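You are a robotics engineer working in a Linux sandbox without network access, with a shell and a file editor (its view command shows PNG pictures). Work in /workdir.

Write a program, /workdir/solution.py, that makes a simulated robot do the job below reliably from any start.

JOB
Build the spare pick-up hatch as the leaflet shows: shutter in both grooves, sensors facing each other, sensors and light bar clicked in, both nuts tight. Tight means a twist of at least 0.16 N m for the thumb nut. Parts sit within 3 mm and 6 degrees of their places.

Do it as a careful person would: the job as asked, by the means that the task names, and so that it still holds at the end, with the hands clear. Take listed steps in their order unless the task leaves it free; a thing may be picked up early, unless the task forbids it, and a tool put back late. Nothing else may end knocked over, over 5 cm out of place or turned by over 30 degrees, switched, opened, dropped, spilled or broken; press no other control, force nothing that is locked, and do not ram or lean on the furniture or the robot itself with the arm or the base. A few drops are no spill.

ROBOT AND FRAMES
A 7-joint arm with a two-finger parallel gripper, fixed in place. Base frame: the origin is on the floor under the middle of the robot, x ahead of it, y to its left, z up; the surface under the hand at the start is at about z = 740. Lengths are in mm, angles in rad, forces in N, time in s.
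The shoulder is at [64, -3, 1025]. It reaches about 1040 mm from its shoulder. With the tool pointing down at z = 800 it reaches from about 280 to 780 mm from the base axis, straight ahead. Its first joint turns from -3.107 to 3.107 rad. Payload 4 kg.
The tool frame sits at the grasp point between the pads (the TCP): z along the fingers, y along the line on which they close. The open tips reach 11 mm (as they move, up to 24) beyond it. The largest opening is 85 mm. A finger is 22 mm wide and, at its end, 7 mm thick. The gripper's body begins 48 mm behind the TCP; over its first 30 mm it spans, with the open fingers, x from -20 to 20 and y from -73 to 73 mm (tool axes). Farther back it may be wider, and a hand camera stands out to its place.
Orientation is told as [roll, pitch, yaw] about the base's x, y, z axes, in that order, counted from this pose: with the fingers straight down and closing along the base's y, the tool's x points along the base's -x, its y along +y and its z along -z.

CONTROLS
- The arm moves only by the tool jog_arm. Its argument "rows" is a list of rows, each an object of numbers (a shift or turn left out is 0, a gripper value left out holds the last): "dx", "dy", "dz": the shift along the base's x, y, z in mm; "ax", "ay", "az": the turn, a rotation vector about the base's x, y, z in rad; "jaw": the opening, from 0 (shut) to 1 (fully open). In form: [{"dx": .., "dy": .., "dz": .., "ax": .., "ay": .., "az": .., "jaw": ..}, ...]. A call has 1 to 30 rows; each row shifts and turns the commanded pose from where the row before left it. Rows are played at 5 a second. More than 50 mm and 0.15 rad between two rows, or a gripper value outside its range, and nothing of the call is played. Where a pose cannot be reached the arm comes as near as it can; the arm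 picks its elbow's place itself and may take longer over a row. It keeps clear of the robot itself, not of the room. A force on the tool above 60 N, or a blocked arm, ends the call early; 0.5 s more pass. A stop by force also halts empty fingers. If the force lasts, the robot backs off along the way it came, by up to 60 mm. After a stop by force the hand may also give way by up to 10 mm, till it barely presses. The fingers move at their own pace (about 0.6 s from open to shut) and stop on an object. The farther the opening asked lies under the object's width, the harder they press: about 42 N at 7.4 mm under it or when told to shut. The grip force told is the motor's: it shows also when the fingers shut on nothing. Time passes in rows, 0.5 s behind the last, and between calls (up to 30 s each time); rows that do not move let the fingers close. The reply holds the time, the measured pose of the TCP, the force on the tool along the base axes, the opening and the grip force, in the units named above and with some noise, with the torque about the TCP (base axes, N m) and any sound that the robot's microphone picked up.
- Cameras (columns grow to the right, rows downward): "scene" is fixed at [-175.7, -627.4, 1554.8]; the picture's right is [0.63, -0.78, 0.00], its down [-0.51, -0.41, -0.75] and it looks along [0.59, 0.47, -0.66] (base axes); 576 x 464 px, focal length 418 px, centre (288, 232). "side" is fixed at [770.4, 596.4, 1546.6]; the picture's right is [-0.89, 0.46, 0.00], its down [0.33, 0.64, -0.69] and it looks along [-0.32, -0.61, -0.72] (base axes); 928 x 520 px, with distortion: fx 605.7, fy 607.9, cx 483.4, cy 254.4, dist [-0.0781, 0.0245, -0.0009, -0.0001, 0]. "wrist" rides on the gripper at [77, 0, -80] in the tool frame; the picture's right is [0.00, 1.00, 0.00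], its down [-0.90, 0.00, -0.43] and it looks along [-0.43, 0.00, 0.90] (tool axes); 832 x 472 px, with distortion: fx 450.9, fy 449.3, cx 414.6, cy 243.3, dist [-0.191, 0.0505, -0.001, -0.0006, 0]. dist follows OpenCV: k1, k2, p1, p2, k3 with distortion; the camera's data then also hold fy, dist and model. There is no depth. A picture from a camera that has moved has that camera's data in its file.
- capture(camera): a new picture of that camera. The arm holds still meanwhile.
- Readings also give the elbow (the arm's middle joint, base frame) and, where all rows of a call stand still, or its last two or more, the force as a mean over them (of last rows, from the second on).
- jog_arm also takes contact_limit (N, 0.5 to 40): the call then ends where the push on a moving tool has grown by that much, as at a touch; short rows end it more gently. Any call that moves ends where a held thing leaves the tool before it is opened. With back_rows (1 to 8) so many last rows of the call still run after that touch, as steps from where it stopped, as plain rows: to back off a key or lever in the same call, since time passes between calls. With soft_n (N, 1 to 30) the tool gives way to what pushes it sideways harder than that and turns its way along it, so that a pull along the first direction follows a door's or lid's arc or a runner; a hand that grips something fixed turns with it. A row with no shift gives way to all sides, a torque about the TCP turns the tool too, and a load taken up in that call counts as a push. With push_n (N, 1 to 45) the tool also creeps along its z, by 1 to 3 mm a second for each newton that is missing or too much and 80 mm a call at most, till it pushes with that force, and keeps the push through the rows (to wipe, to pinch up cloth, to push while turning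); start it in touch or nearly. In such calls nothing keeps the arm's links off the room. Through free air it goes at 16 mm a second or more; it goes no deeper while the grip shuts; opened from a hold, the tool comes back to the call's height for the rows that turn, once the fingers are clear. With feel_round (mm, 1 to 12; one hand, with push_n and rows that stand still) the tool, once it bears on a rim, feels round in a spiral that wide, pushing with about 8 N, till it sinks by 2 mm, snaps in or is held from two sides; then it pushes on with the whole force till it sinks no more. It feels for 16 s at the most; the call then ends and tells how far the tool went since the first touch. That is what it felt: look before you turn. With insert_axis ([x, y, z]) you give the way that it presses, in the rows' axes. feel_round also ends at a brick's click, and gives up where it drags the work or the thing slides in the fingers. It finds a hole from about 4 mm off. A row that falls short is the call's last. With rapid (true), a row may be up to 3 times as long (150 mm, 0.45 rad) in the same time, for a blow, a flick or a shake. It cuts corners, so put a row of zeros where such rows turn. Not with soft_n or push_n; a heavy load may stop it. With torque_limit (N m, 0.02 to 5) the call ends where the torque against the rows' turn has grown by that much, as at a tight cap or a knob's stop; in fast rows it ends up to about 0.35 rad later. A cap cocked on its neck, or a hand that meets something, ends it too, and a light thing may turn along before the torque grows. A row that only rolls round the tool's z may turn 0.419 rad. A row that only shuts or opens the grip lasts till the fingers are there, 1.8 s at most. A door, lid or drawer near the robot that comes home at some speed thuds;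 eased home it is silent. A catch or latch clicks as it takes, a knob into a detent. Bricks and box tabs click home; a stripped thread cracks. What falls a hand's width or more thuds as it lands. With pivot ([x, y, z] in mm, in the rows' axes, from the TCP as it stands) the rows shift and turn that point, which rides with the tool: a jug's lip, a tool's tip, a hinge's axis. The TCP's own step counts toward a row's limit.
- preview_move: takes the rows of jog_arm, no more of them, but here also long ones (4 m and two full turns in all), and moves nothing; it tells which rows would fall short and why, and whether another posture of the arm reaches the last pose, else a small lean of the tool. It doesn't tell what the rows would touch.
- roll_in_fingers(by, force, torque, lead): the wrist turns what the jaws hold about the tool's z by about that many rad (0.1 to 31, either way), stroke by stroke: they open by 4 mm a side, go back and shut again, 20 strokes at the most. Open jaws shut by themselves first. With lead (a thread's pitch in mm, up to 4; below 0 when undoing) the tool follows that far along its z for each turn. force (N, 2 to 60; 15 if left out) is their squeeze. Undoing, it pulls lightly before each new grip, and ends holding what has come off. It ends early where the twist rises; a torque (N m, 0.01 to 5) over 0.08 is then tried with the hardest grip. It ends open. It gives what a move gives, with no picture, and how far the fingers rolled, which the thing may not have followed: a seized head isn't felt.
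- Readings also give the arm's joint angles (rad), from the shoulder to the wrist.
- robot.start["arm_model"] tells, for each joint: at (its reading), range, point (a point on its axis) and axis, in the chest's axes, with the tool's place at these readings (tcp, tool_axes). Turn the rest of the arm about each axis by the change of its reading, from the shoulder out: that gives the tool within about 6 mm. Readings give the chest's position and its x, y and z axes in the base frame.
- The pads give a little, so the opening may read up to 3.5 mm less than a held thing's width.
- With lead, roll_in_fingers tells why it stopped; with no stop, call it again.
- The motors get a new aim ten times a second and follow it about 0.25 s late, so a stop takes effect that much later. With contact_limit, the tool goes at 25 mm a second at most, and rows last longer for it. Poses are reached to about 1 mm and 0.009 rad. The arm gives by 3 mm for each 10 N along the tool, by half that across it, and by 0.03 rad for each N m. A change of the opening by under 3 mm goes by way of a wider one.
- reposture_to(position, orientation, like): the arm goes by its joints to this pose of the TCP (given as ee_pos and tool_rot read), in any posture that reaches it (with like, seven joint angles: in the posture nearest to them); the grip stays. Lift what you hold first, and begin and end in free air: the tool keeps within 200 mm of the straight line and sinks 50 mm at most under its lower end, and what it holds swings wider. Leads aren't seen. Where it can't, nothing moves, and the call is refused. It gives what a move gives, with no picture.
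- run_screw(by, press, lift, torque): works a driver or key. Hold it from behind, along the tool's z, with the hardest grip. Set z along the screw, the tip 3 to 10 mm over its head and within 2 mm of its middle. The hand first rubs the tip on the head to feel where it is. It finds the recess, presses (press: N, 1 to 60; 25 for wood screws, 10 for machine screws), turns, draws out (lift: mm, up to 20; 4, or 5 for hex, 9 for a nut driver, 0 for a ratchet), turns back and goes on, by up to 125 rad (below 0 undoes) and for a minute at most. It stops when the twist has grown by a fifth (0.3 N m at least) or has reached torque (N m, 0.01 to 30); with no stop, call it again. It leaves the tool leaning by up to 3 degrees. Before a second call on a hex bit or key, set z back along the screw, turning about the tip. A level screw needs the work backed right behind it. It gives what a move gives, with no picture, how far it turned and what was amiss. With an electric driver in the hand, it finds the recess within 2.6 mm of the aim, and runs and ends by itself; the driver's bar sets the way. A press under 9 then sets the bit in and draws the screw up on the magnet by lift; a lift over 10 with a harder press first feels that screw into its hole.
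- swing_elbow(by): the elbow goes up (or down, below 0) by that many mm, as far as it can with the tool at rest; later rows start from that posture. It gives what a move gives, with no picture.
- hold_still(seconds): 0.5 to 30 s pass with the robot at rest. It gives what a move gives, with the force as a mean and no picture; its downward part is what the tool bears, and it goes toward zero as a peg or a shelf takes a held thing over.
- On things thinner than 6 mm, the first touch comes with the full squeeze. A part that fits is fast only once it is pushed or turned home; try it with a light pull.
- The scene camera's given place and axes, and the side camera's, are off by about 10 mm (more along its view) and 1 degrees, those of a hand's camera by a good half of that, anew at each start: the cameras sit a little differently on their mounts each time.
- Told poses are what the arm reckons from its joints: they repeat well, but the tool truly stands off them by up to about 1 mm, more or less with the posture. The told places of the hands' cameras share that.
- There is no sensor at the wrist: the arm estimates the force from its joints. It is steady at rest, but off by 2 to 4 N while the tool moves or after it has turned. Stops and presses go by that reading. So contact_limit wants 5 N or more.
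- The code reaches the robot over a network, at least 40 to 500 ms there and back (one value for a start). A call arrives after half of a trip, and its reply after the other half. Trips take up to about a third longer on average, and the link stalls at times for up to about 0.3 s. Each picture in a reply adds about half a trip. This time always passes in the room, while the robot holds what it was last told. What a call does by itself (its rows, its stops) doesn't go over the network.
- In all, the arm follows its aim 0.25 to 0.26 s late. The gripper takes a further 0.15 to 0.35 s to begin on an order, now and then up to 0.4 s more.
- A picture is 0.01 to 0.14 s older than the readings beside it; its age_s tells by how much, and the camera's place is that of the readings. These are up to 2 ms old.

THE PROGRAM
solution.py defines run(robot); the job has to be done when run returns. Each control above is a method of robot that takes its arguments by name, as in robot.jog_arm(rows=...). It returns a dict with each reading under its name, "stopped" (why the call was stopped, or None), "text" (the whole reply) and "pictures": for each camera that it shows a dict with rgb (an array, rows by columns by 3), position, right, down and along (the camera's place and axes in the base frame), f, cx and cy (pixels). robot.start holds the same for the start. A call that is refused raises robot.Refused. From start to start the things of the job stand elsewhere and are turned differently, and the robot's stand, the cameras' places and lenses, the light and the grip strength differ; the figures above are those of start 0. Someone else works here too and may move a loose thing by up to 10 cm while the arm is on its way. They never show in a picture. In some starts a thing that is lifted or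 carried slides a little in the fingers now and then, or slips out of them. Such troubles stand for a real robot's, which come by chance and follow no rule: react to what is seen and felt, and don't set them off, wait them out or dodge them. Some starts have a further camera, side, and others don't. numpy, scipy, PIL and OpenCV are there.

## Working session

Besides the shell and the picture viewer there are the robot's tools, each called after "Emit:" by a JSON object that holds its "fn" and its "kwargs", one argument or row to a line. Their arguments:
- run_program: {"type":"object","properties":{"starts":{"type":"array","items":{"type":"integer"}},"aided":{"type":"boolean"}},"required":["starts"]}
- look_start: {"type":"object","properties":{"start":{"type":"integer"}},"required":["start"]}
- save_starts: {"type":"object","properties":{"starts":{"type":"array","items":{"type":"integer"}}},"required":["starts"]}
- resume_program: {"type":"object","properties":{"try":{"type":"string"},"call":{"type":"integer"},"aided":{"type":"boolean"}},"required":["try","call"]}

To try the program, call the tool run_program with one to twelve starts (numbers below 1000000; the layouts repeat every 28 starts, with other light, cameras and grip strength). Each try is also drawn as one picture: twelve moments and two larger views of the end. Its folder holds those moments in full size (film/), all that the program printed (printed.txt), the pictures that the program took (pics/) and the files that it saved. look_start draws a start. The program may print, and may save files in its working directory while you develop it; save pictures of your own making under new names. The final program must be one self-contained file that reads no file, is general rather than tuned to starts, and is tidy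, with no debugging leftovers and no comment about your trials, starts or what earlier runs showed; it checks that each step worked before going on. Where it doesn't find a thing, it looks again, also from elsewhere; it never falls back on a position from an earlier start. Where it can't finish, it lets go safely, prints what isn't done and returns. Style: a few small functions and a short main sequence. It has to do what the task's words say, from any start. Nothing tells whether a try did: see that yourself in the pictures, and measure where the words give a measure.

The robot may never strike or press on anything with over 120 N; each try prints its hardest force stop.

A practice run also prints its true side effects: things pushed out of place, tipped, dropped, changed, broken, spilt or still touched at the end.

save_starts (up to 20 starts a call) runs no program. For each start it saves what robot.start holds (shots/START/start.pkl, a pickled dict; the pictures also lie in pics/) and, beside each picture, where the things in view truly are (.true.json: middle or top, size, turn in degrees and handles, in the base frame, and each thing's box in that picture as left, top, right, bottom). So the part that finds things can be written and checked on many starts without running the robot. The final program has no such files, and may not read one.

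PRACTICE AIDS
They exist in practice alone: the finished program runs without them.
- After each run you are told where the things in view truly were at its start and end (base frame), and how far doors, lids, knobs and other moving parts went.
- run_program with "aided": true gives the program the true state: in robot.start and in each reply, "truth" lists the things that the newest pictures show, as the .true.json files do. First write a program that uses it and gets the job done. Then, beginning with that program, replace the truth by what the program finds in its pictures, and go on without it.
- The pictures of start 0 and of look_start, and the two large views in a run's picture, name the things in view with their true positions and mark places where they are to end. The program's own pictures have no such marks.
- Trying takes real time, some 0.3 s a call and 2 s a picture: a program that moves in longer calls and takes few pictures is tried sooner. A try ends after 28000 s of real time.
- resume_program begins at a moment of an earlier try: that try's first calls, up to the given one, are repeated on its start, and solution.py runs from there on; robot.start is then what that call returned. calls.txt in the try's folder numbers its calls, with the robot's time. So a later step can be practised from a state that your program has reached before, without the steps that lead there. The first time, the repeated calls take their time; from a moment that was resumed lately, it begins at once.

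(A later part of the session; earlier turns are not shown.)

View /workdir/v/a.png

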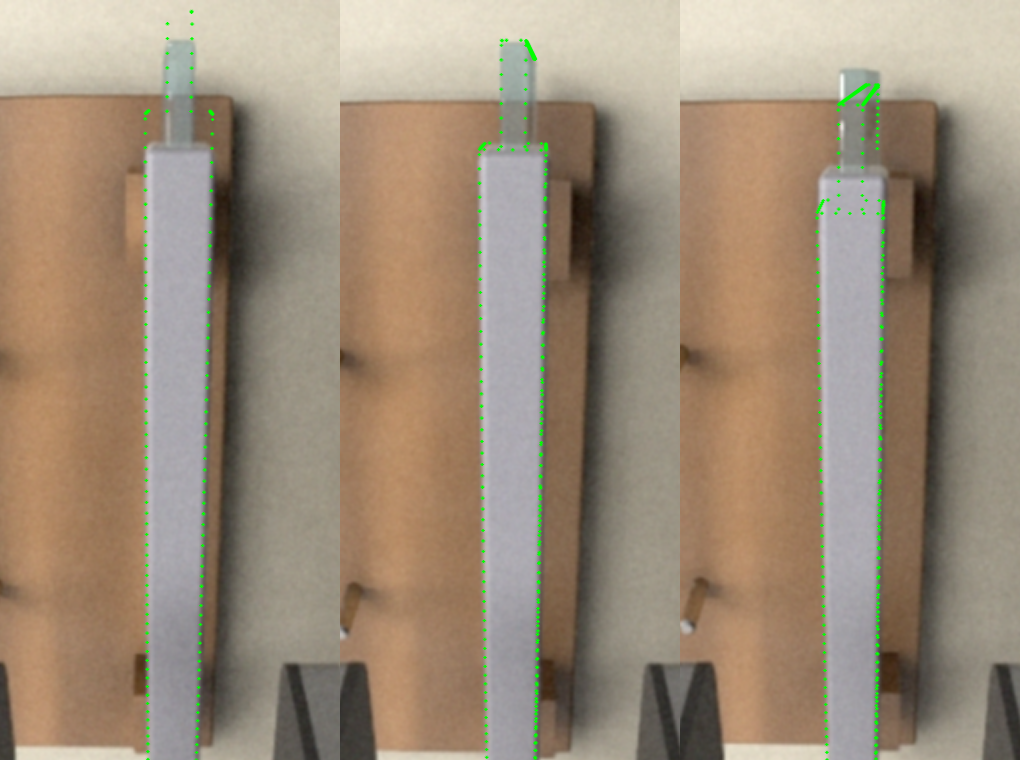

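```bash
cd /workdir && wc -l src/*.py && cat src/a_geometry.py src/b_parts.py
```

```text
  225 src/a_geometry.py
  112 src/b_parts.py
  263 src/c_vision.py
  155 src/d_search.py
  162 src/e_arm.py
  187 src/f_plan.py
  175 src/g_bench.py
  127 src/h_find.py
  199 src/i_job.py
 1605 total
"""Builds the spare pick-up hatch in the leaflet's order.

Parts are found by matching edge models to pictures of the wrist camera, which is
first calibrated on the sill and the fingers. Lengths are in mm, angles in rad.
A pose is a 4 x 4 matrix; a part's origin lies in the middle of its foot.
"""
import re
from contextlib import suppress
from copy import copy
from functools import lru_cache
from itertools import islice, product

import cv2
import numpy as np
from numpy.linalg import inv, norm
from scipy.spatial import ConvexHull, cKDTree
from scipy.spatial.transform import Rotation

PI = np.pi


class Failed(Exception):
    """A step could not be done."""


class Lost(Failed):
    """A thing is not where it was thought to be."""

    def __init__(self, message, thing):
        super().__init__(message)
        self.thing = thing


# ---------------------------------------------------------------- geometry

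def pose(shift=(0, 0, 0), turn=(0, 0, 0)):
    matrix = np.eye(4)
    matrix[:3, :3] = Rotation.from_rotvec(turn).as_matrix()
    matrix[:3, 3] = shift
    return matrix


def flat(x=0, y=0, z=0, yaw=0):
    return pose((x, y, z), (0, 0, yaw))


def raised(matrix, height):
    return flat(z=height) @ matrix


def turned(matrix, turn):
    """The pose turned about its own origin by a rotation vector in base axes."""
    result = pose(turn=turn) @ matrix
    result[:3, 3] = matrix[:3, 3]
    return result


def apply(matrix, points):
    return np.asarray(points, float) @ matrix[:3, :3].T + matrix[:3, 3]


def carried(matrix, edges):
    """Edge samples (a point and its tangent in each row), moved by the pose."""
    return np.c_[apply(matrix, edges[:, :3]), edges[:, 3:] @ matrix[:3, :3].T]


def step_between(a, b):
    """Shift and rotation vector, in base axes, that lead from pose a to pose b."""
    return np.r_[b[:3, 3] - a[:3, 3], Rotation.from_matrix(b[:3, :3] @ a[:3, :3].T).as_rotvec()]


def levelled(matrix, height):
    return flat(*matrix[:2, 3], height, np.arctan2(matrix[1, 0], matrix[0, 0]))


def wrap(angle):
    return (angle + PI) % (2 * PI) - PI


def box(x, y, z0, z1, at=(0, 0)):
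    """Lowest and highest corner of a box with the half sizes x and y."""
    return [(at[0] - x, at[1] - y, z0), (at[0] + x, at[1] + y, z1)]


def walls(x, y, thick, z0, z1, at=(0, 0)):
    """Four boxes round an opening with the half sizes x and y."""
    half = thick / 2
    return [b for s in (-1, 1) for b in (
        box(x + thick, half, z0, z1, (at[0], at[1] + s * (y + half))),
        box(half, y, z0, z1, (at[0] + s * (x + half), at[1])))]


def line(a, b, step=1.5):
    a, b = np.array(a, float), np.array(b, float)
    count = max(1, round(norm(b - a) / step))
    share = (np.arange(count)[:, None] + 0.5) / count
    return np.c_[a + share * (b - a), np.tile((b - a) / norm(b - a), (count, 1))]


def ring(x, y, z, radius):
    a = np.linspace(0, 2 * PI, int(12 + 4 * radius), endpoint=False)
    return np.c_[x + radius * np.cos(a), y + radius * np.sin(a), z + 0 * a, -np.sin(a), np.cos(a), 0 * a]


def box_edges(boxes, step):
    ends = list(product((0, 1), repeat=3))
    pairs = [(a, b) for a in ends for b in ends if a < b and np.abs(np.subtract(a, b)).sum() == 1]
    return np.vstack([line(c[a, (0, 1, 2)], c[b, (0, 1, 2)], step) for c in boxes for a, b in pairs])


def depth_outside(points, boxes):
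    """Distance of each point from the nearest box, below zero inside of one."""
    gap = np.maximum(boxes[:, 0] - points[:, None], points[:, None] - boxes[:, 1])
    return (norm(np.maximum(gap, 0), axis=2) + np.minimum(gap.max(axis=2), 0)).min(axis=1)


def first_hit(starts, rays, boxes):
    """After how many of its lengths each ray enters one of the boxes."""
    a, b = ((boxes[:, i] - starts[..., None, :]) / (rays[:, None] + 1e-9) for i in (0, 1))
    enter, leave = np.minimum(a, b).max(axis=2), np.maximum(a, b).min(axis=2)
    return np.where((leave > enter) & (leave > 0), enter, np.inf).min(axis=1, initial=np.inf)


def hidden(points, eye, boxes):
    """Which points lie behind one of the boxes, seen from the eye."""
    return first_hit(points, eye - points, boxes) < 1


def box_faces(low, high):
    """A frame on each face of the box, the foot's first: z points inward, x along the face's longer side."""
    faces = []
    for up in np.vstack([np.eye(3)[::-1], -np.eye(3)]):
        ahead = np.eye(3)[np.argmax((high - low) * (up == 0))]
        faces.append(np.eye(4))
        faces[-1][:3] = np.c_[ahead, np.cross(up, ahead), up, (low + high - up * (high - low)) / 2]
    return faces


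class Shape:
    """A solid of boxes and upright posts (x, y, radius, z0, z1), with marks drawn on it.

    Rough boxes only bound the thing: their edges are not looked for in pictures.
    """

    def __init__(self, boxes=(), posts=(), marks=(), rough=(), bevel=0.3, step=2.0):
        self.posts = posts
        plain = np.array(boxes, float).reshape(-1, 2, 3)
        self.boxes = np.array([*plain, *rough, *(box(r, r, z0, z1, (x, y)) for x, y, r, z0, z1 in posts)], float)
        cores = [box(0.7 * r, 0.7 * r, z0, z1 - 1, (x, y)) for x, y, r, z0, z1 in posts]
        self.cover = np.array([*(plain + np.array([[1], [-1]]) * (bevel + 0.1)), *cores], float).reshape(-1, 2, 3)
        self.skin = box_edges(self.boxes, 4.0)[:, :3]
        self.low, self.high = self.boxes[:, 0].min(axis=0), self.boxes[:, 1].max(axis=0)
        ridges, self.creases = self.corners(plain, bevel, step) if len(plain) else (np.zeros((0, 6)),) * 2
        self.edges, self.faces = np.vstack([ridges, *marks]), box_faces(self.low, self.high)

    @staticmethod
    def corners(boxes, bevel, step):
        """The convex edges, drawn in by their bevel, and the concave ones."""
        edges = box_edges(boxes, step)
        u, v = np.roll(edges[:, 3:], 1, axis=1), np.roll(edges[:, 3:], 2, axis=1)
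        sides = np.array([a * u + b * v for a, b in product((-1, 1), repeat=2)])
        solid = np.array([depth_outside(edges[:, :3] + 0.02 * side, boxes) < 0 for side in sides])
        ridges = edges.copy()
        ridges[:, :3] += bevel * (sides * solid[..., None]).sum(axis=0)
        return ridges[solid.sum(axis=0) == 1], edges[solid.sum(axis=0) == 3]

    def size(self, frame):
        """Length, width and height along the axes of a frame that is square to the shape's own."""
        return (self.high - self.low)[np.abs(frame[:3, :3]).argmax(axis=0)]

    def joined(self, other, at):
        """This shape with another one built into it at a pose that is square to its axes."""
        both, square = copy(self), np.c_[np.round(at[:3, :3]), at[:3, 3]]
        for name in ('boxes', 'cover'):
            setattr(both, name, np.vstack([getattr(self, name), np.sort(apply(square, getattr(other, name)), axis=1)]))
        both.edges = np.vstack([self.edges, carried(at, other.edges)])
        both.creases = np.vstack([self.creases, carried(at, other.creases)])
        both.skin = np.vstack([self.skin, apply(at, other.skin)])
        both.low, both.high = both.skin.min(axis=0), both.skin.max(axis=0)
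        return both

    def outline(self, eye):
        """The edges together with the posts' flanks as the eye sees them."""
        edges = [self.edges]
        for x, y, radius, z0, z1 in self.posts:
            aside = np.array([eye[1] - y, x - eye[0]])
            for dx, dy in np.outer((radius, -radius), aside / norm(aside)):
                edges.append(line((x + dx, y + dy, z0 + 2), (x + dx, y + dy, z1 - 2), 2.0))
        return np.vstack(edges)


class Thing:
    """A shape at a pose; its home is where it was first seen. It is askew if it lies on other things."""

    def __init__(self, shape, at, kind=None, askew=False):
        self.shape, self.pose, self.home, self.kind, self.askew = shape, at, at, kind, askew

    @property
    def footing(self):
        """The frame of the face on which it lies."""
        return max(self.shape.faces, key=lambda face: (self.pose @ face)[2, 2])

    @property
    def upright(self):
        return self.footing is self.shape.faces[0]

    @property
    def skin(self):
        return apply(self.pose, self.shape.skin)

    @property
    def lowest(self):
        return self.skin[:, 2].min()


def distance(a, b, enough=40.0):
    """Room between two things, up to `enough`; below zero where they overlap."""
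    for one, other in ((a, b), (b, a)):
        points = apply(inv(other.pose) @ one.pose, one.shape.skin)
        points = points[((points > other.shape.low - enough) & (points < other.shape.high + enough)).all(axis=1)]
        if len(points):
            enough = min(enough, depth_outside(points, other.shape.boxes).min())
    return enough


# ---------------------------------------------------------------- parts and hand

def tip_reach(gap):
    """How far the fingertips reach beyond the TCP at this opening."""
    return np.sqrt(57.7 ** 2 - (gap / 2 - 5.1) ** 2) - 33.0


def finger_boxes(gap, margin=0.0):
    tip, half = tip_reach(gap), gap / 2
    boxes = [b for s in (-1, 1) for b in (
        box(11, 3.75, tip - 38, tip, (0, s * (half + 3.75))),
        box(8, 7.5, tip - 38, tip - 7, (0, s * (half + 7.5))),
        box(15, 16, tip - 62, tip - 36, (0, s * (half + 16))))]
    return np.array(boxes) + np.array([[-margin], [margin]])


@lru_cache(maxsize=None)
def hand_shape(gap):
    """Fingers, their links, the gripper's body, the camera and the wrist, in the tool's frame."""
    links = [box(14, 14, -50, tip_reach(gap) - 52, (0, s * (gap / 4 + 33))) for s in (-1, 1)]
    body = [box(20, max(63, gap / 2 + 31), -95, -48), box(38, 42, -250, -95), box(50, 55, -360, -250),
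            box(13, 16, -120, -84, (-42, 0)), box(19, 16, -118, -83, (79, 0)), box(13, 6, -128, -104, (49, 0)),
            box(25, 50, -168, -138, (55, 0))]
    return Shape(rough=[*finger_boxes(gap), *links, *body])


def hand_at(tool, gap):
    return Thing(hand_shape(round(gap)), tool)


def pad_edges():
    """Edges of the fully open pads, in the tool's frame."""
    return np.vstack([line((x0, s * y0, z0), (x1, s * y1, z1)) for s in (-1, 1) for x0, y0, z0, x1, y1, z1 in (
        (-11.08, 42.6, -17, -11.08, 42.6, 4), (-5, 42.6, 11, 5, 42.6, 11), (10, 44, 8.87, 10, 48.5, 8.87),
        (11, 44.03, -24, 11, 44.03, 4), (11, 49.1, -24, 11, 49.1, 4), (11, 44.6, -26.6, 11, 48.6, -26.6))])


PLATE, BAY_Y, ROD_X, ROD_Y, ROD_TOP = 12.0, -18.0, 143.0, 65.0, 197.0
SIDES = (-1, 1)
PEGS = [(s * 92, BAY_Y + t * 35) for s in SIDES for t in SIDES]
SILL = Shape(
    [box(158, 85, 0, PLATE), *walls(61.1, 29, 3.35, PLATE, 15.8, (0, BAY_Y)),
     *(b for s in SIDES for b in walls(11.2, 9.2, 4.1, PLATE, 18.9, (s * 130, BAY_Y))),
     *(box(11.2, 1.8, PLATE, 20, (s * 140.8, ROD_Y + t * 15.1)) for s in SIDES for t in SIDES)],
    posts=[(x, y, 2.9, PLATE, 23) for x, y in PEGS] + [(s * ROD_X, ROD_Y, 2.9, PLATE, ROD_TOP) for s in SIDES],
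    marks=[ring(x, y, 23, 1.75) for x, y in PEGS] + [ring(s * ROD_X, ROD_Y, ROD_TOP, 1.9) for s in SIDES], step=2.5)
GRID = Shape([box(60, 3, 0, 12, (0, s * 25)) for s in SIDES] + [box(2.7, 22, 8, 12, (11.46 * i, 0)) for i in range(-5, 6)])
RAIL = Shape([box(50, 8, 0, 15)], marks=[ring(s * 35, 0, 15, 3.7) for s in SIDES], step=1.5)
ARROW = [(7.8, 0, 32), (-6.3, 5, 32), (-6.3, -5, 32)]
SENSOR = Shape([box(11, 9, 0, 32)], marks=[line(ARROW[i], ARROW[i - 1], 1.0)[1:-1] for i in range(3)], step=1.0)
GUIDE = Shape([box(8.5, 12, 0, 160, (-4.5, 0))] + [box(4.5, 4.5, 0, 160, (8.5, s * 7.5)) for s in SIDES],
              marks=[ring(-3, 0, 160, 3.7)], step=1.5)
PANE = Shape([box(135, 2, 0, 150), box(120, 5, 138, 152)])
HEAD = Shape([box(155, 13, 0, 18), *walls(91, 8, 3.5, 18, 23)], marks=[ring(s * ROD_X, 0, 18, 3.7) for s in SIDES])
NUT = Shape(posts=[(0, 0, 11.9, 0, 12)], marks=[ring(0, 0, 12, 11.2), ring(0, 0, 12, 3.7)])
LIGHT = Shape([box(90, 7, 0, 9), box(86.5, 6, 9, 17)])
PINS = [(s * 44.6, -27.7) for s in SIDES]
BOARD = Shape([box(125, 55, 0, 12)], step=3.0,
              rough=[box(3, 3, 12, 39, pin) for pin in PINS] + [box(18, 8, 12, 40, (s * 93, 33)) for s in SIDES])
SHEET = pose((0, -96.5, 0), (1.1, 0, 0))
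LEAFLET = Shape(rough=[box(210, 96.5 - 5.6 * i, 22.1 * i, 22.1 * (i + 1), (0, 5.6 * i)) for i in range(12)],
                marks=[line(*apply(SHEET, [(u0, w0, 0), (u1, w1, 0)]), 3.0) for u0, w0, u1, w1 in (
                    (-210, 2.5, 210, 2.5), (-200, 100, 200, 100), (62, 13, 190, 13), (62, 84, 190, 84),
                    (-210, 2.5, -210, 200), (210, 2.5, 210, 200), (62, 13, 62, 84), (190, 13, 190, 84))])


class Kind:
    """A kind of thing: how it is told apart, where it is gripped, where it belongs and how it goes in.

    tint: a colour channel, and whether it stands out on the thing's top. sure: the share of its edges that must be seen.
    foot: height of what it stands on at first. tips: height of the fingertips over its foot.
    peek: how far off its middle the hand hovers, so that the camera sees an end of it.
    entry: its height over the seat where it first meets its counterpart. slack: the height at which it counts as in.
    feels: whether it may be felt into its place.
    seats: for each piece, the poses in the sill's frame that are equally right.
    """

    def __init__(self, name, shape, tips=0, entry=0, seats=(), **traits):
        self.name, self.shape, self.tips, self.entry, self.seats = name, shape, tips, entry, seats
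        self.tint, self.sure, self.foot, self.peek, self.turns = None, 0.6, 0, 0, (0, PI)
        self.slack, self.feels, self.clicks = min(0.55 * entry, 5), True, False
        vars(self).update(traits)

    def sample(self):
        return Thing(self.shape, None, self)


def either_way(x, y, z, yaw=0):
    return [flat(x, y, z, yaw), flat(x, y, z, yaw + PI)]


FLOOR, EIGHTHS = 12.6, np.arange(8) * PI / 4
BASE = Kind('sill', SILL)
PAPER = Kind('leaflet', LEAFLET, sure=0.8)
HOLDER = Kind('parts board', BOARD)
PEG = Kind('peg', Shape([box(3, 3, 0, 11)]), 2.5, turns=(PI / 2, -PI / 2))
GUIDES = Kind('door guide', GUIDE, 130, 185, [[flat(s * 140, ROD_Y, FLOOR, (s > 0) * PI)] for s in SIDES],
              foot=12, turns=EIGHTHS[::2])
SHUTTER = Kind('shutter', PANE, 132, 160, [either_way(0, ROD_Y, FLOOR)], foot=12, peek=55, slack=9, feels=False)
NUTS = Kind('thumb nut', NUT, 2.5, 7, [[flat(s * ROD_X, ROD_Y, FLOOR + 178, a) for a in EIGHTHS] for s in SIDES],
            turns=EIGHTHS, slack=10, feels=False)
PARTS = [
    Kind('bay grid', GRID, 5.5, 4, [either_way(0, BAY_Y, FLOOR)]),
    Kind('cup rail', RAIL, 4, 11, [either_way(s * 92, BAY_Y, FLOOR, PI / 2) for s in SIDES]),
    Kind('sender', SENSOR, 12, 7, [[flat(-130, BAY_Y, FLOOR)]], tint=(0, True), clicks=True),
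    Kind('receiver', SENSOR, 12, 7, [[flat(130, BAY_Y, FLOOR, PI)]], tint=(0, False), clicks=True),
    GUIDES,
    SHUTTER,
    Kind('head bar', HEAD, 3, 25, [either_way(0, ROD_Y, FLOOR + 160)], peek=25),
    NUTS,
    Kind('light bar', LIGHT, 7, 5, [either_way(0, ROD_Y, FLOOR + 178)], peek=20, tint=(2, True), clicks=True)]
```

```bash
cd /workdir && cat src/c_vision.py src/d_search.py
```

```text
# ---------------------------------------------------------------- pictures

TOLD_MOUNT = pose((77, 0, -80), (0, -0.4445, 0)) @ flat(yaw=PI / 2)


class View:
    """A wrist picture with the tool's pose and the fingers' gap at that moment."""
    mount = TOLD_MOUNT

    def __init__(self, picture, gap):
        told = np.eye(4)
        told[:3, :3] = Rotation.from_matrix(np.c_[picture['right'], picture['down'], picture['along']]).as_matrix()
        told[:3, 3] = picture['position']
        self.tool, self.gap = told @ inv(TOLD_MOUNT), gap
        self.focal = np.array([picture['f'], picture.get('fy', picture['f'])])
        self.centre = np.array([picture['cx'], picture['cy']])
        self.dist = np.array(picture.get('dist', np.zeros(5)), float)
        self.image = cv2.GaussianBlur(np.float32(picture['rgb']), (0, 0), 0.6)
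        self.grain = float(np.median(norm(self.image[:, 2:] - self.image[:, :-2], axis=2))) + 0.5

    @property
    def camera(self):
        return self.tool @ View.mount

    def lens(self, points):
        """Pixels of points that are given in the camera's axes."""
        depth = np.maximum(points[..., 2], 1.0)
        x, y = points[..., 0] / depth, points[..., 1] / depth
        k1, k2, p1, p2, k3 = self.dist
        r = x * x + y * y
        gain = 1 + r * (k1 + r * (k2 + r * k3))
        bent = np.stack([x * gain + 2 * p1 * x * y + p2 * (r + 2 * x * x),
                         y * gain + 2 * p2 * x * y + p1 * (r + 2 * y * y)], axis=-1)
        return np.clip(bent * self.focal + self.centre, -9999, 9999)

    def pixels(self, points):
        return self.lens(apply(inv(self.camera), points))

    def rays(self, pixels):
        """Directions through the pixels, in the base's axes."""
        plain = cv2.undistortPoints(((pixels - self.centre) / self.focal)[:, None], np.eye(3), self.dist)[:, 0]
        return np.c_[plain, np.ones(len(plain))] @ self.camera[:3, :3].T

    def shows(self, pixels, margin=5):
        size = np.array(self.image.shape[1::-1])
        return ((pixels > margin) & (pixels < size - 1 - margin)).all(axis=-1)

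    def sample(self, pixels):
        pixels = np.float32(pixels)
        return cv2.remap(self.image, pixels[..., 0], pixels[..., 1], cv2.INTER_LINEAR, borderMode=cv2.BORDER_REPLICATE)

    def trace(self, at, edges):
        """Pixels and pixel normals of the edges of a thing at the given pose."""
        to_camera = inv(self.camera) @ at
        pixels = self.lens(apply(to_camera, edges[:, :3]))
        along = self.lens(apply(to_camera, edges[:, :3] + 0.1 * edges[:, 3:])) - pixels
        return pixels, along[:, ::-1] * (1, -1) / (norm(along, axis=1, keepdims=True) + 1e-9)

    def unhidden(self, at, points, others):
        """Which points of a thing lie in the picture, behind neither the fingers nor other things."""
        points = apply(at, points)
        free = self.shows(self.pixels(points))
        for frame, boxes in [(self.tool, finger_boxes(self.gap, 0.7))] + [(o.pose, o.shape.boxes) for o in others]:
            back = inv(frame)
            free[free] = ~hidden(apply(back, points[free]), apply(back, self.camera[:3, 3]), boxes)
        return free

    def clear_edges(self, thing, others, aloft=False):
        """The thing's edges that are in sight and have no second edge close beside them."""
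        shape, eye = thing.shape, apply(inv(thing.pose), self.camera[:3, 3])
        outline = shape.outline(eye)
        edges = np.vstack([outline, shape.creases])
        height = edges[:, :3] @ thing.pose[2, :3]
        usable = (np.arange(len(edges)) < len(outline)) & (aloft | (height > height.min() + 1))
        seen = self.unhidden(thing.pose, edges[:, :3], others) & ~hidden(edges[:, :3], eye, shape.cover)
        edges, usable = edges[seen], usable[seen]
        pixels, normals = self.trace(thing.pose, edges)
        i, j = cKDTree(pixels.reshape(-1, 2)).query_pairs(7, output_type='ndarray').T
        apart = np.abs(((pixels[i] - pixels[j]) * normals[i]).sum(axis=1))
        twins = (np.abs((normals[i] * normals[j]).sum(axis=1)) > 0.97) & (apart > 1.0) & (apart < 3.0)
        usable[i[twins]] = usable[j[twins]] = False
        return edges[usable]

    def steps(self, pixels, normals, reach):
        """The step in colour at every half pixel within reach along the normals, in units of the grain."""
        ticks = np.arange(-reach - 0.5, reach + 0.6, 0.5)
        across = pixels[:, None] + ticks[:, None] * normals[:, None]
        along = (normals[:, ::-1] * (1, -1))[:, None]
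        profile = np.mean([self.sample(across + k * along) for k in (-2, -1, 0, 1, 2)], axis=0)
        return norm(profile[:, 2:] - profile[:, :-2], axis=2) / self.grain

    def nearest_edges(self, pixels, normals, reach):
        """Offset along the normal to the best step in colour near each pixel, and trust in it."""
        if not len(pixels):
            return np.zeros(0), np.zeros(0)
        slope, ticks = self.steps(pixels, normals, reach + 0.5), np.arange(-reach, reach + 0.1, 0.5)
        left, middle, right = slope[:, :-2], slope[:, 1:-1], slope[:, 2:]
        merit = np.sqrt(middle) * np.exp(-0.5 * (ticks / reach) ** 2) * ((middle >= left) & (middle >= right))
        best = np.arange(len(pixels)), merit.argmax(axis=1)
        shift = (left - right)[best] / np.minimum((left + right - 2 * middle)[best], -1e-6)
        trust = np.clip(middle[best] - 0.7, 0, 1) * (merit[best] > 0)
        return ticks[best[1]] + 0.25 * np.clip(shift, -1, 1), trust

    def sharp_edges(self):
        """Pixels and normals of the sharp edges in the whole picture."""
        soft = cv2.GaussianBlur(self.image, (0, 0), 0.8) * 4 / self.grain
        gx, gy = cv2.Sobel(soft, -1, 1, 0), cv2.Sobel(soft, -1, 0, 1)
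        rows, columns = np.nonzero(cv2.Canny(np.int16(gx), np.int16(gy), 16, 32, L2gradient=True))
        angles = np.arctan2(*(cv2.blur(a.sum(axis=2), (5, 5))[rows, columns] for a in (2 * gx * gy, gx * gx - gy * gy))) / 2
        thinned = np.nonzero((rows + columns) % 3 == 0)[0][:30000]
        pixels, normals = np.c_[columns, rows][thinned], np.c_[np.cos(angles), np.sin(angles)][thinned]
        pixels = pixels + self.nearest_edges(pixels, normals, 1)[0][:, None] * normals
        slope = self.steps(pixels, normals, 3)
        flanks = np.sort([slope[:, :6].min(axis=1), slope[:, 7:].min(axis=1)], axis=0)
        sharp = (slope[:, 6] > 1.7) & (flanks < np.outer((0.5, 0.7), slope[:, 6])).all(axis=0)
        return pixels[sharp], normals[sharp]


class Match:
    """Edges of a model paired with the edges that one view shows near them."""

    def __init__(self, view, at, edges, reach):
        self.view, self.points, self.lengthwise = view, edges[:, :3], np.abs(edges[:, 3]) > 0.7
        pixels, self.normals = view.trace(at, edges)
        offset, self.trust = view.nearest_edges(pixels, self.normals, reach)
        self.found, self.scale = pixels + offset[:, None] * self.normals, max(0.5, reach / 4)

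    def misses(self, local):
        return ((self.view.lens(local) - self.found) * self.normals).sum(axis=1)

    def equations(self, at):
        """Weighted misses, with their slopes by the thing's and by the camera's six freedoms."""
        to_camera = inv(self.view.camera) @ at
        local = apply(to_camera, self.points)
        miss = self.misses(local)
        slope = np.stack([(self.misses(local + 0.01 * axis) - miss) / 0.01 for axis in np.eye(3)], axis=1)
        own = slope @ to_camera[:3, :3]
        weight = 0.5 * np.sqrt(self.trust / (1 + (miss / self.scale) ** 2))[:, None]
        return (weight[:, 0] * miss, weight * np.c_[own, np.cross(self.points, own)],
                -weight * np.c_[slope, np.cross(local, slope)])

    def hits(self, at):
        miss = self.misses(apply(inv(self.view.camera) @ at, self.points))
        return self.trust * (np.abs(miss) < 1.2)


def balanced(lengthwise):
    """Weights that give a long thing's few cross edges their say."""
    weights = np.where(lengthwise, lengthwise.sum(), (~lengthwise).sum()) ** -0.6
    return weights / max(weights.sum(), 1e-9)


def least_step(misses, slopes, gone, spread):
    """Gauss-Newton step under a prior with the given spread, of which `gone` is used up."""
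    stiff = 1 / np.maximum(spread, 1e-7) ** 2
    return -np.linalg.solve(slopes.T @ slopes + np.diag(stiff), slopes.T @ misses + stiff * gone)


def fit(thing, views, spread, others=(), reaches=(6, 4, 2, 2), pivot=None):
    """Moves the thing onto its edges in the views; returns the share of its edges that were met.

    The spread tells how far it may be off: in its footing's frame or, if it is held aloft, in the pivot's.
    """
    gone, frame = np.zeros(6), thing.footing if pivot is None else pivot
    for reach in reaches:
        at = thing.pose @ frame
        matches = [Match(v, at, carried(inv(frame), v.clear_edges(thing, others, pivot is not None)), reach) for v in views]
        for _ in range(3):
            misses, slopes, _ = map(np.concatenate, zip(*(m.equations(at) for m in matches)))
            step = least_step(misses, slopes, gone, np.array(spread))
            at, gone = at @ pose(step[:3], step[3:]), gone + step
        thing.pose = at @ inv(frame)
    hits = np.concatenate([m.hits(at) for m in matches])
    weights = balanced(np.concatenate([m.lengthwise for m in matches]))
    return hits @ weights * min(1, len(hits) / 25)


def scan(thing, view, spans, others, pivot=None):
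    """Tries all shifts and turns within the spans, and moves the thing to where the most edges are met."""
    frame = thing.footing if pivot is None else pivot
    at, edges = thing.pose @ frame, carried(inv(frame), view.clear_edges(thing, others, pivot is not None))
    if len(edges) < 10 or not np.any(spans):
        return
    edges, ways = edges[::len(edges) // 250 + 1], np.diag(spans)[np.nonzero(spans)]
    pixels, normals = view.trace(at, edges)
    moves = np.array([((view.trace(at @ pose(way[:3] / 50, way[3:] / 50), edges)[0] - pixels) * normals).sum(axis=1) * 50
                      for way in ways], np.float32)
    counts = np.clip(np.percentile(np.abs(moves), 90, axis=1) / 1.2, 2, 22).astype(int)
    shares = np.float32(list(product(*(np.linspace(-1, 1, 2 * count + 1) for count in counts))))
    reach = np.ceil(np.abs(moves).sum(axis=0).max())
    slope = view.steps(pixels, normals, reach + 3)
    sharp = np.maximum(slope[:, 6:-6] - (slope[:, :-12] + slope[:, 12:]) / 2, 0)
    met = np.float32(sharp / (sharp + 1.5))[np.arange(len(edges)), np.int32(2 * (shares @ moves + reach) + 0.5)]
    step = shares[np.argmax(met @ balanced(np.abs(edges[:, 3]) > 0.7) - 0.04 * norm(shares, axis=1) ** 0.5)] @ ways
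    thing.pose = at @ pose(step[:3], step[3:]) @ inv(frame)


def as_seen(thing, view, others):
    """The thing's shape, marked with the sharp edges that the view shows on it."""
    pixels, normals = view.sharp_edges()
    eye, axes = apply(inv(thing.pose), view.camera[:3, 3]), thing.pose[:3, :3]
    rays = view.rays(pixels) @ axes
    along = view.rays(pixels + normals[:, ::-1] * (1, -1)) @ axes - rays
    depth = first_hit(eye, rays, thing.shape.boxes + [[-0.4], [0.4]])
    edges = np.c_[eye + rays * depth[:, None], along / norm(along, axis=1, keepdims=True)][np.isfinite(depth)]
    return Shape(rough=thing.shape.boxes, marks=[edges[view.unhidden(thing.pose, edges[:, :3], others)]])


def track(gripped, hold, view, others, pinch):
    """A part's pose in the hand: as last seen, unless a slide or a swivel since the grip fits clearly better."""
    guesses = []
    for doubt, start, spans in ((0, hold, np.zeros(6)), (0.1, gripped.pose, np.array([0, 0, 9, 0, 0, 0])),
                                (0.2, gripped.pose, np.array([2, 0, 9, 0, 0.12, 0]))):
        seen = Thing(gripped.shape, view.tool @ start)
        scan(seen, view, spans, others, pinch)
        support = fit(seen, [view], spans / 9 + (0.1, 0.1, 0.3, 0.001, 0.002, 0.001), others, (2, 2), pinch)
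        guesses.append((support - doubt, inv(view.tool) @ seen.pose))
    return max(guesses, key=lambda guess: guess[0])[1]


def match_pads(view):
    """First guess of the camera's mount, from where the open pads lie in the picture."""
    edges = pad_edges()
    grey = cv2.GaussianBlur(view.image.mean(axis=2), (0, 0), 1.5)
    slope = np.dstack([cv2.Sobel(grey, -1, 1, 0), cv2.Sobel(grey, -1, 0, 1)])
    normals = view.trace(view.tool, edges)[1]
    shifts = np.mgrid[-11:11.1:0.7, -11:11.1:0.7, -16:16.1:1.3].reshape(3, -1).T
    local, found = apply(inv(TOLD_MOUNT), edges[:, :3]), []
    for roll in (-0.02, 0, 0.02):
        at = np.float32(view.lens(apply(flat(yaw=-roll), local - shifts[:, None])))
        across = (cv2.remap(slope, at[..., 0], at[..., 1], cv2.INTER_LINEAR) * normals).sum(axis=2)
        score = np.sqrt(np.abs(across)).mean(axis=1)
        found.append((score.max(), TOLD_MOUNT @ flat(*shifts[score.argmax()], roll)))
    return max(found, key=lambda f: f[0])[1]


def calibrate(views, sill=None, reaches=(5, 3, 2, 2)):
    """Fits the camera's mount to the open pads and, if given, to the sill as seen from all views."""
    count = 12 + 6 * len(views)
    spread = np.r_[[6] * 3, [0.01] * 3, [10, 10, 5, 0.002, 0.002, 0.1], ([0.4] * 3 + [0.001] * 3) * len(views)]
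    gone = np.zeros(count)
    for reach in reaches:
        pads = [Match(v, v.tool, pad_edges(), reach) for v in views]
        sills = [Match(v, sill.pose, v.clear_edges(sill, ()), reach) for v in views if sill]
        for _ in range(3):
            misses, slopes = [], []
            for match in pads:
                miss, _, by_camera = match.equations(match.view.tool)
                misses.append(miss)
                slopes.append(np.pad(by_camera, ((0, 0), (0, count - 6))))
            for i, match in enumerate(sills):
                own = slice(12 + 6 * i, 18 + 6 * i)
                miss, by_sill, by_camera = match.equations(sill.pose @ pose(*np.split(gone[own], 2)))
                misses.append(0.6 * miss)
                slopes.append(0.6 * np.pad(np.c_[by_camera, by_sill], ((0, 0), (0, count - 12))))
                slopes[-1][:, own] = 0.6 * by_sill
            step = least_step(np.concatenate(misses), np.vstack(slopes), gone, spread)
            View.mount, gone = View.mount @ pose(step[:3], step[3:6]), gone + step
            if sill:
                sill.pose = sill.pose @ pose(step[6:9], step[9:12])
    return np.concatenate([m.hits(m.view.tool) for m in pads]).mean()


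# ---------------------------------------------------------------- search

CELL = 1.5
ON_TABLE = np.array([5, 5, 0.3, 0.001, 0.001, 0.1])
IN_CLIPS = np.array([3, 2, 0.5, 0.02, 0.002, 0.02])
ANYHOW = np.array([5, 5, 4, 0.06, 0.06, 0.1])


def open_mask(view, known):
    """A picture that is 0 on the fingers and along the edges of the known things, and 1 elsewhere."""
    mask = np.ones(view.image.shape[:2], np.float32)
    for low, high in hand_shape(round(view.gap)).boxes[:8]:
        corners = view.pixels(apply(view.tool, list(product(*zip(low - 2, high + 2)))))
        cv2.fillConvexPoly(mask, cv2.convexHull(np.int32(corners)), 0)
    for thing in known:
        eye = apply(inv(thing.pose), view.camera[:3, 3])
        points = np.vstack([thing.shape.outline(eye), thing.shape.creases])[:, :3]
        for pixel in view.pixels(apply(thing.pose, points[~hidden(points, eye, thing.shape.cover)])):
            cv2.circle(mask, np.int32(np.round(pixel)), 2, 0, -1)
    return mask


class Survey:
    """Views of a patch of the table, searched for things by the level edges on their tops."""

    def __init__(self, views, table, low, high, known=()):
        self.views, self.table, self.low, self.fields = views, table, np.array(low), {}
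        self.size, self.masks = np.int32(np.ceil((high - self.low) / CELL / 8)), [open_mask(view, known) for view in views]

    def field(self, height):
        """The edges' directions (as doubled angles) on a level plane, as a mean over the views."""
        if height not in self.fields:
            x, y = np.meshgrid(*(self.low[i] + CELL * (8 * np.arange(self.size[i]) + 3.5) for i in (0, 1)))
            total, count = 0, 0
            for view, mask in zip(self.views, self.masks):
                pixels = np.float32(view.pixels(np.dstack([x, y, 0 * x + self.table + height])))
                pixels = cv2.resize(pixels, None, fx=8, fy=8)
                seen = cv2.erode(cv2.remap(mask, pixels, None, cv2.INTER_NEAREST), None)[..., None]
                image = cv2.remap(np.log(view.image + 10), pixels, None, cv2.INTER_LINEAR)
                gx, gy = cv2.Sobel(image, -1, 1, 0), cv2.Sobel(image, -1, 0, 1)
                xx, yy, xy = (cv2.transform(a * b, np.ones((1, 3))) for a, b in ((gx, gx), (gy, gy), (gx, gy)))
                total = total + np.dstack([yy - xx, -2 * xy]) * (seen / (xx + yy + 0.25)[..., None])
                count = count + seen
            self.fields[height] = total / (count + 0.3)
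        return self.fields[height]

    def peaks(self, shape, rest, count=80):
        """The poses at which the shape, lying in the rest pose, fits the edges best, with their scores."""
        layers = top_layers(shape, rest)
        if not layers:
            return []
        spots = np.vstack(list(layers.values()))[:, :2]
        radius = norm(spots, axis=1).max()
        period = PI if cKDTree(spots).query(-spots)[0].max() < 2 else 2 * PI
        shrink = 1 if radius < 60 else 2
        cell, fields = CELL * shrink, {}
        for height in layers:
            small = cv2.resize(self.field(height), None, fx=1 / shrink, fy=1 / shrink, interpolation=cv2.INTER_AREA)
            fields[height] = cv2.GaussianBlur(small, (0, 0), 0.6)
        best, best_yaw = -1, 0
        for yaw in np.arange(0, period, min(0.17, 1.8 * cell / radius)):
            score = sum(cv2.matchTemplate(*padded(fields[height], edges, yaw, cell), cv2.TM_CCORR)
                        for height, edges in layers.items())
            best, best_yaw = np.maximum(score, best), np.where(score > best, yaw, best_yaw)
        rows, columns = np.nonzero(best == cv2.dilate(best, np.ones((7, 7))))
        order = np.argsort(-best[rows, columns])[:count]
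        corner = self.low + (cell - CELL) / 2
        return [(best[r, c], flat(*(corner + cell * np.array([c, r])), self.table, best_yaw[r, c]) @ rest)
                for r, c in zip(rows[order], columns[order])]

    def support(self, thing, spread, known):
        """Fits the thing to the views that show it; returns the share of its edges that were met."""
        views = [view for view in self.views if view.shows(view.pixels(thing.skin)).any()]
        support = fit(thing, views, spread, known, (5, 3, 2)) if views else 0
        return support if support and tint_agrees(thing, views) else 0

    def matches(self, sample, rest, known, askew=False):
        """(merit, thing) for each place at which such a thing seems to lie that the known things do not account for."""
        rivals = [other for other in known if not (other.kind is HOLDER and sample.kind.foot)]
        guesses = ((score, Thing(sample.shape, at, sample.kind, askew)) for score, at in self.peaks(sample.shape, rest))
        for score, thing in islice((guess for guess in guesses if has_place(guess[1], rivals)), 8):
            support = self.support(thing, ANYHOW if askew else ON_TABLE, known)
            if support > sample.kind.sure and (not askew or self.is_borne(thing, known)):
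                yield score * support ** 2 * (1 if thing.upright else 0.8) * (0.8 if askew else 1), thing

    def is_borne(self, thing, known):
        """Whether it rests on other things, without sinking into them or into the table."""
        return thing.lowest > self.table - 2.5 and abs(min(distance(thing, other) for other in known)) < 2.5

    def find(self, sample, known, fallen=False):
        """The best match for the sample, or None. A fallen thing may lie on any face, and on other things."""
        rests = [(sample.shape.faces[0], sample.kind.foot, False)]
        for face, height in product(sample.shape.faces if fallen else (), (0, 8, 15)):
            _, width, tall = sample.shape.size(face)
            if (tall < 2 * width or not height) and not (face is rests[0][0] and height == sample.kind.foot):
                rests.append((face, height, height > 0))
        matches = [match for face, height, askew in rests for match in self.matches(sample, flat(z=height) @ inv(face), known, askew)]
        merit, thing = max(matches, key=lambda match: match[0], default=(0, None))
        return thing if merit > 0.1 else None

    def confirm(self, sample, poses, known):
        """The sample at the first of these poses at which the views show it, or None."""
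        guesses = (Thing(sample.shape, at, sample.kind) for at in poses)
        return next((thing for thing in guesses if self.support(thing, leeway(thing), known) > 0.72), None)


def leeway(thing):
    return IN_CLIPS if thing.kind is SHUTTER else ON_TABLE


def has_place(thing, others):
    """Whether it could lie about there: not deep in another thing and, if askew, on top of one."""
    depth, middle = 9 if thing.askew else 3, apply(thing.pose, [(thing.shape.low + thing.shape.high) / 2])
    if any(depth_outside(apply(inv(other.pose), middle), other.shape.boxes)[0] < 6 - depth for other in others):
        return False
    return -depth <= min((distance(thing, other, 8) for other in others), default=8) < (8 if thing.askew else np.inf)


def tint_agrees(thing, views):
    """Whether the top has the colour that such a thing should have."""
    if not thing.kind.tint:
        return True
    channel, wanted = thing.kind.tint
    spots = np.array(list(product((-0.8, -0.4, 0.4, 0.8), (-0.65, 0.65), [0.9]))) * thing.shape.high
    colours = []
    for view in views:
        pixels, eye = view.pixels(apply(thing.pose, spots)), apply(inv(thing.pose), view.camera[:3, 3])
        colours += list(view.sample(pixels[None])[0, view.shows(pixels) & ~hidden(spots, eye, thing.shape.boxes[:-1])])
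    shares = [colour[channel] / ((colour.sum() - colour[channel]) / 2 + 10) for colour in colours]
    return not shares or (np.median(shares) > 1.27) == wanted


def top_layers(shape, rest):
    """Level edges that are seen from above, by height: x, y, direction and weight in each row."""
    edges = shape.edges[~hidden(shape.edges[:, :3], apply(inv(rest), (0, 0, 1e6)), shape.cover)]
    points, along = apply(rest, edges[:, :3]), edges[:, 3:] @ rest[:3, :3].T
    level = (np.abs(along[:, 2]) < 0.1) & (points[:, 2] > apply(rest, shape.skin)[:, 2].min() + 1)
    heights = np.where(level, np.round(points[:, 2] / 3) * 3, -1)
    levels, counts = np.unique(heights[level], return_counts=True)
    levels = levels[counts > 0.08 * counts.sum()]
    used = np.isin(heights, levels)
    rows = np.c_[points[used, :2], np.arctan2(along[used, 1], along[used, 0]), balanced(np.abs(along[used, 0]) > 0.7)]
    return {height: rows[heights[used] == height] for height in levels}


def padded(field, edges, yaw, cell):
    """The field with a rim, and the template of the edges turned by yaw."""
    spots = np.int32(np.round(edges[:, :2] @ flat(yaw=yaw)[:2, :2].T / cell))
    x, y = np.abs(spots).max(axis=0)
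    template = np.zeros((2 * y + 1, 2 * x + 1, 2), np.float32)
    doubled = 2 * (edges[:, 2] + yaw)
    np.add.at(template, (spots[:, 1] + y, spots[:, 0] + x), edges[:, 3:] * np.c_[np.cos(doubled), np.sin(doubled)])
    return cv2.copyMakeBorder(field, y, y, x, x, cv2.BORDER_CONSTANT), template
```

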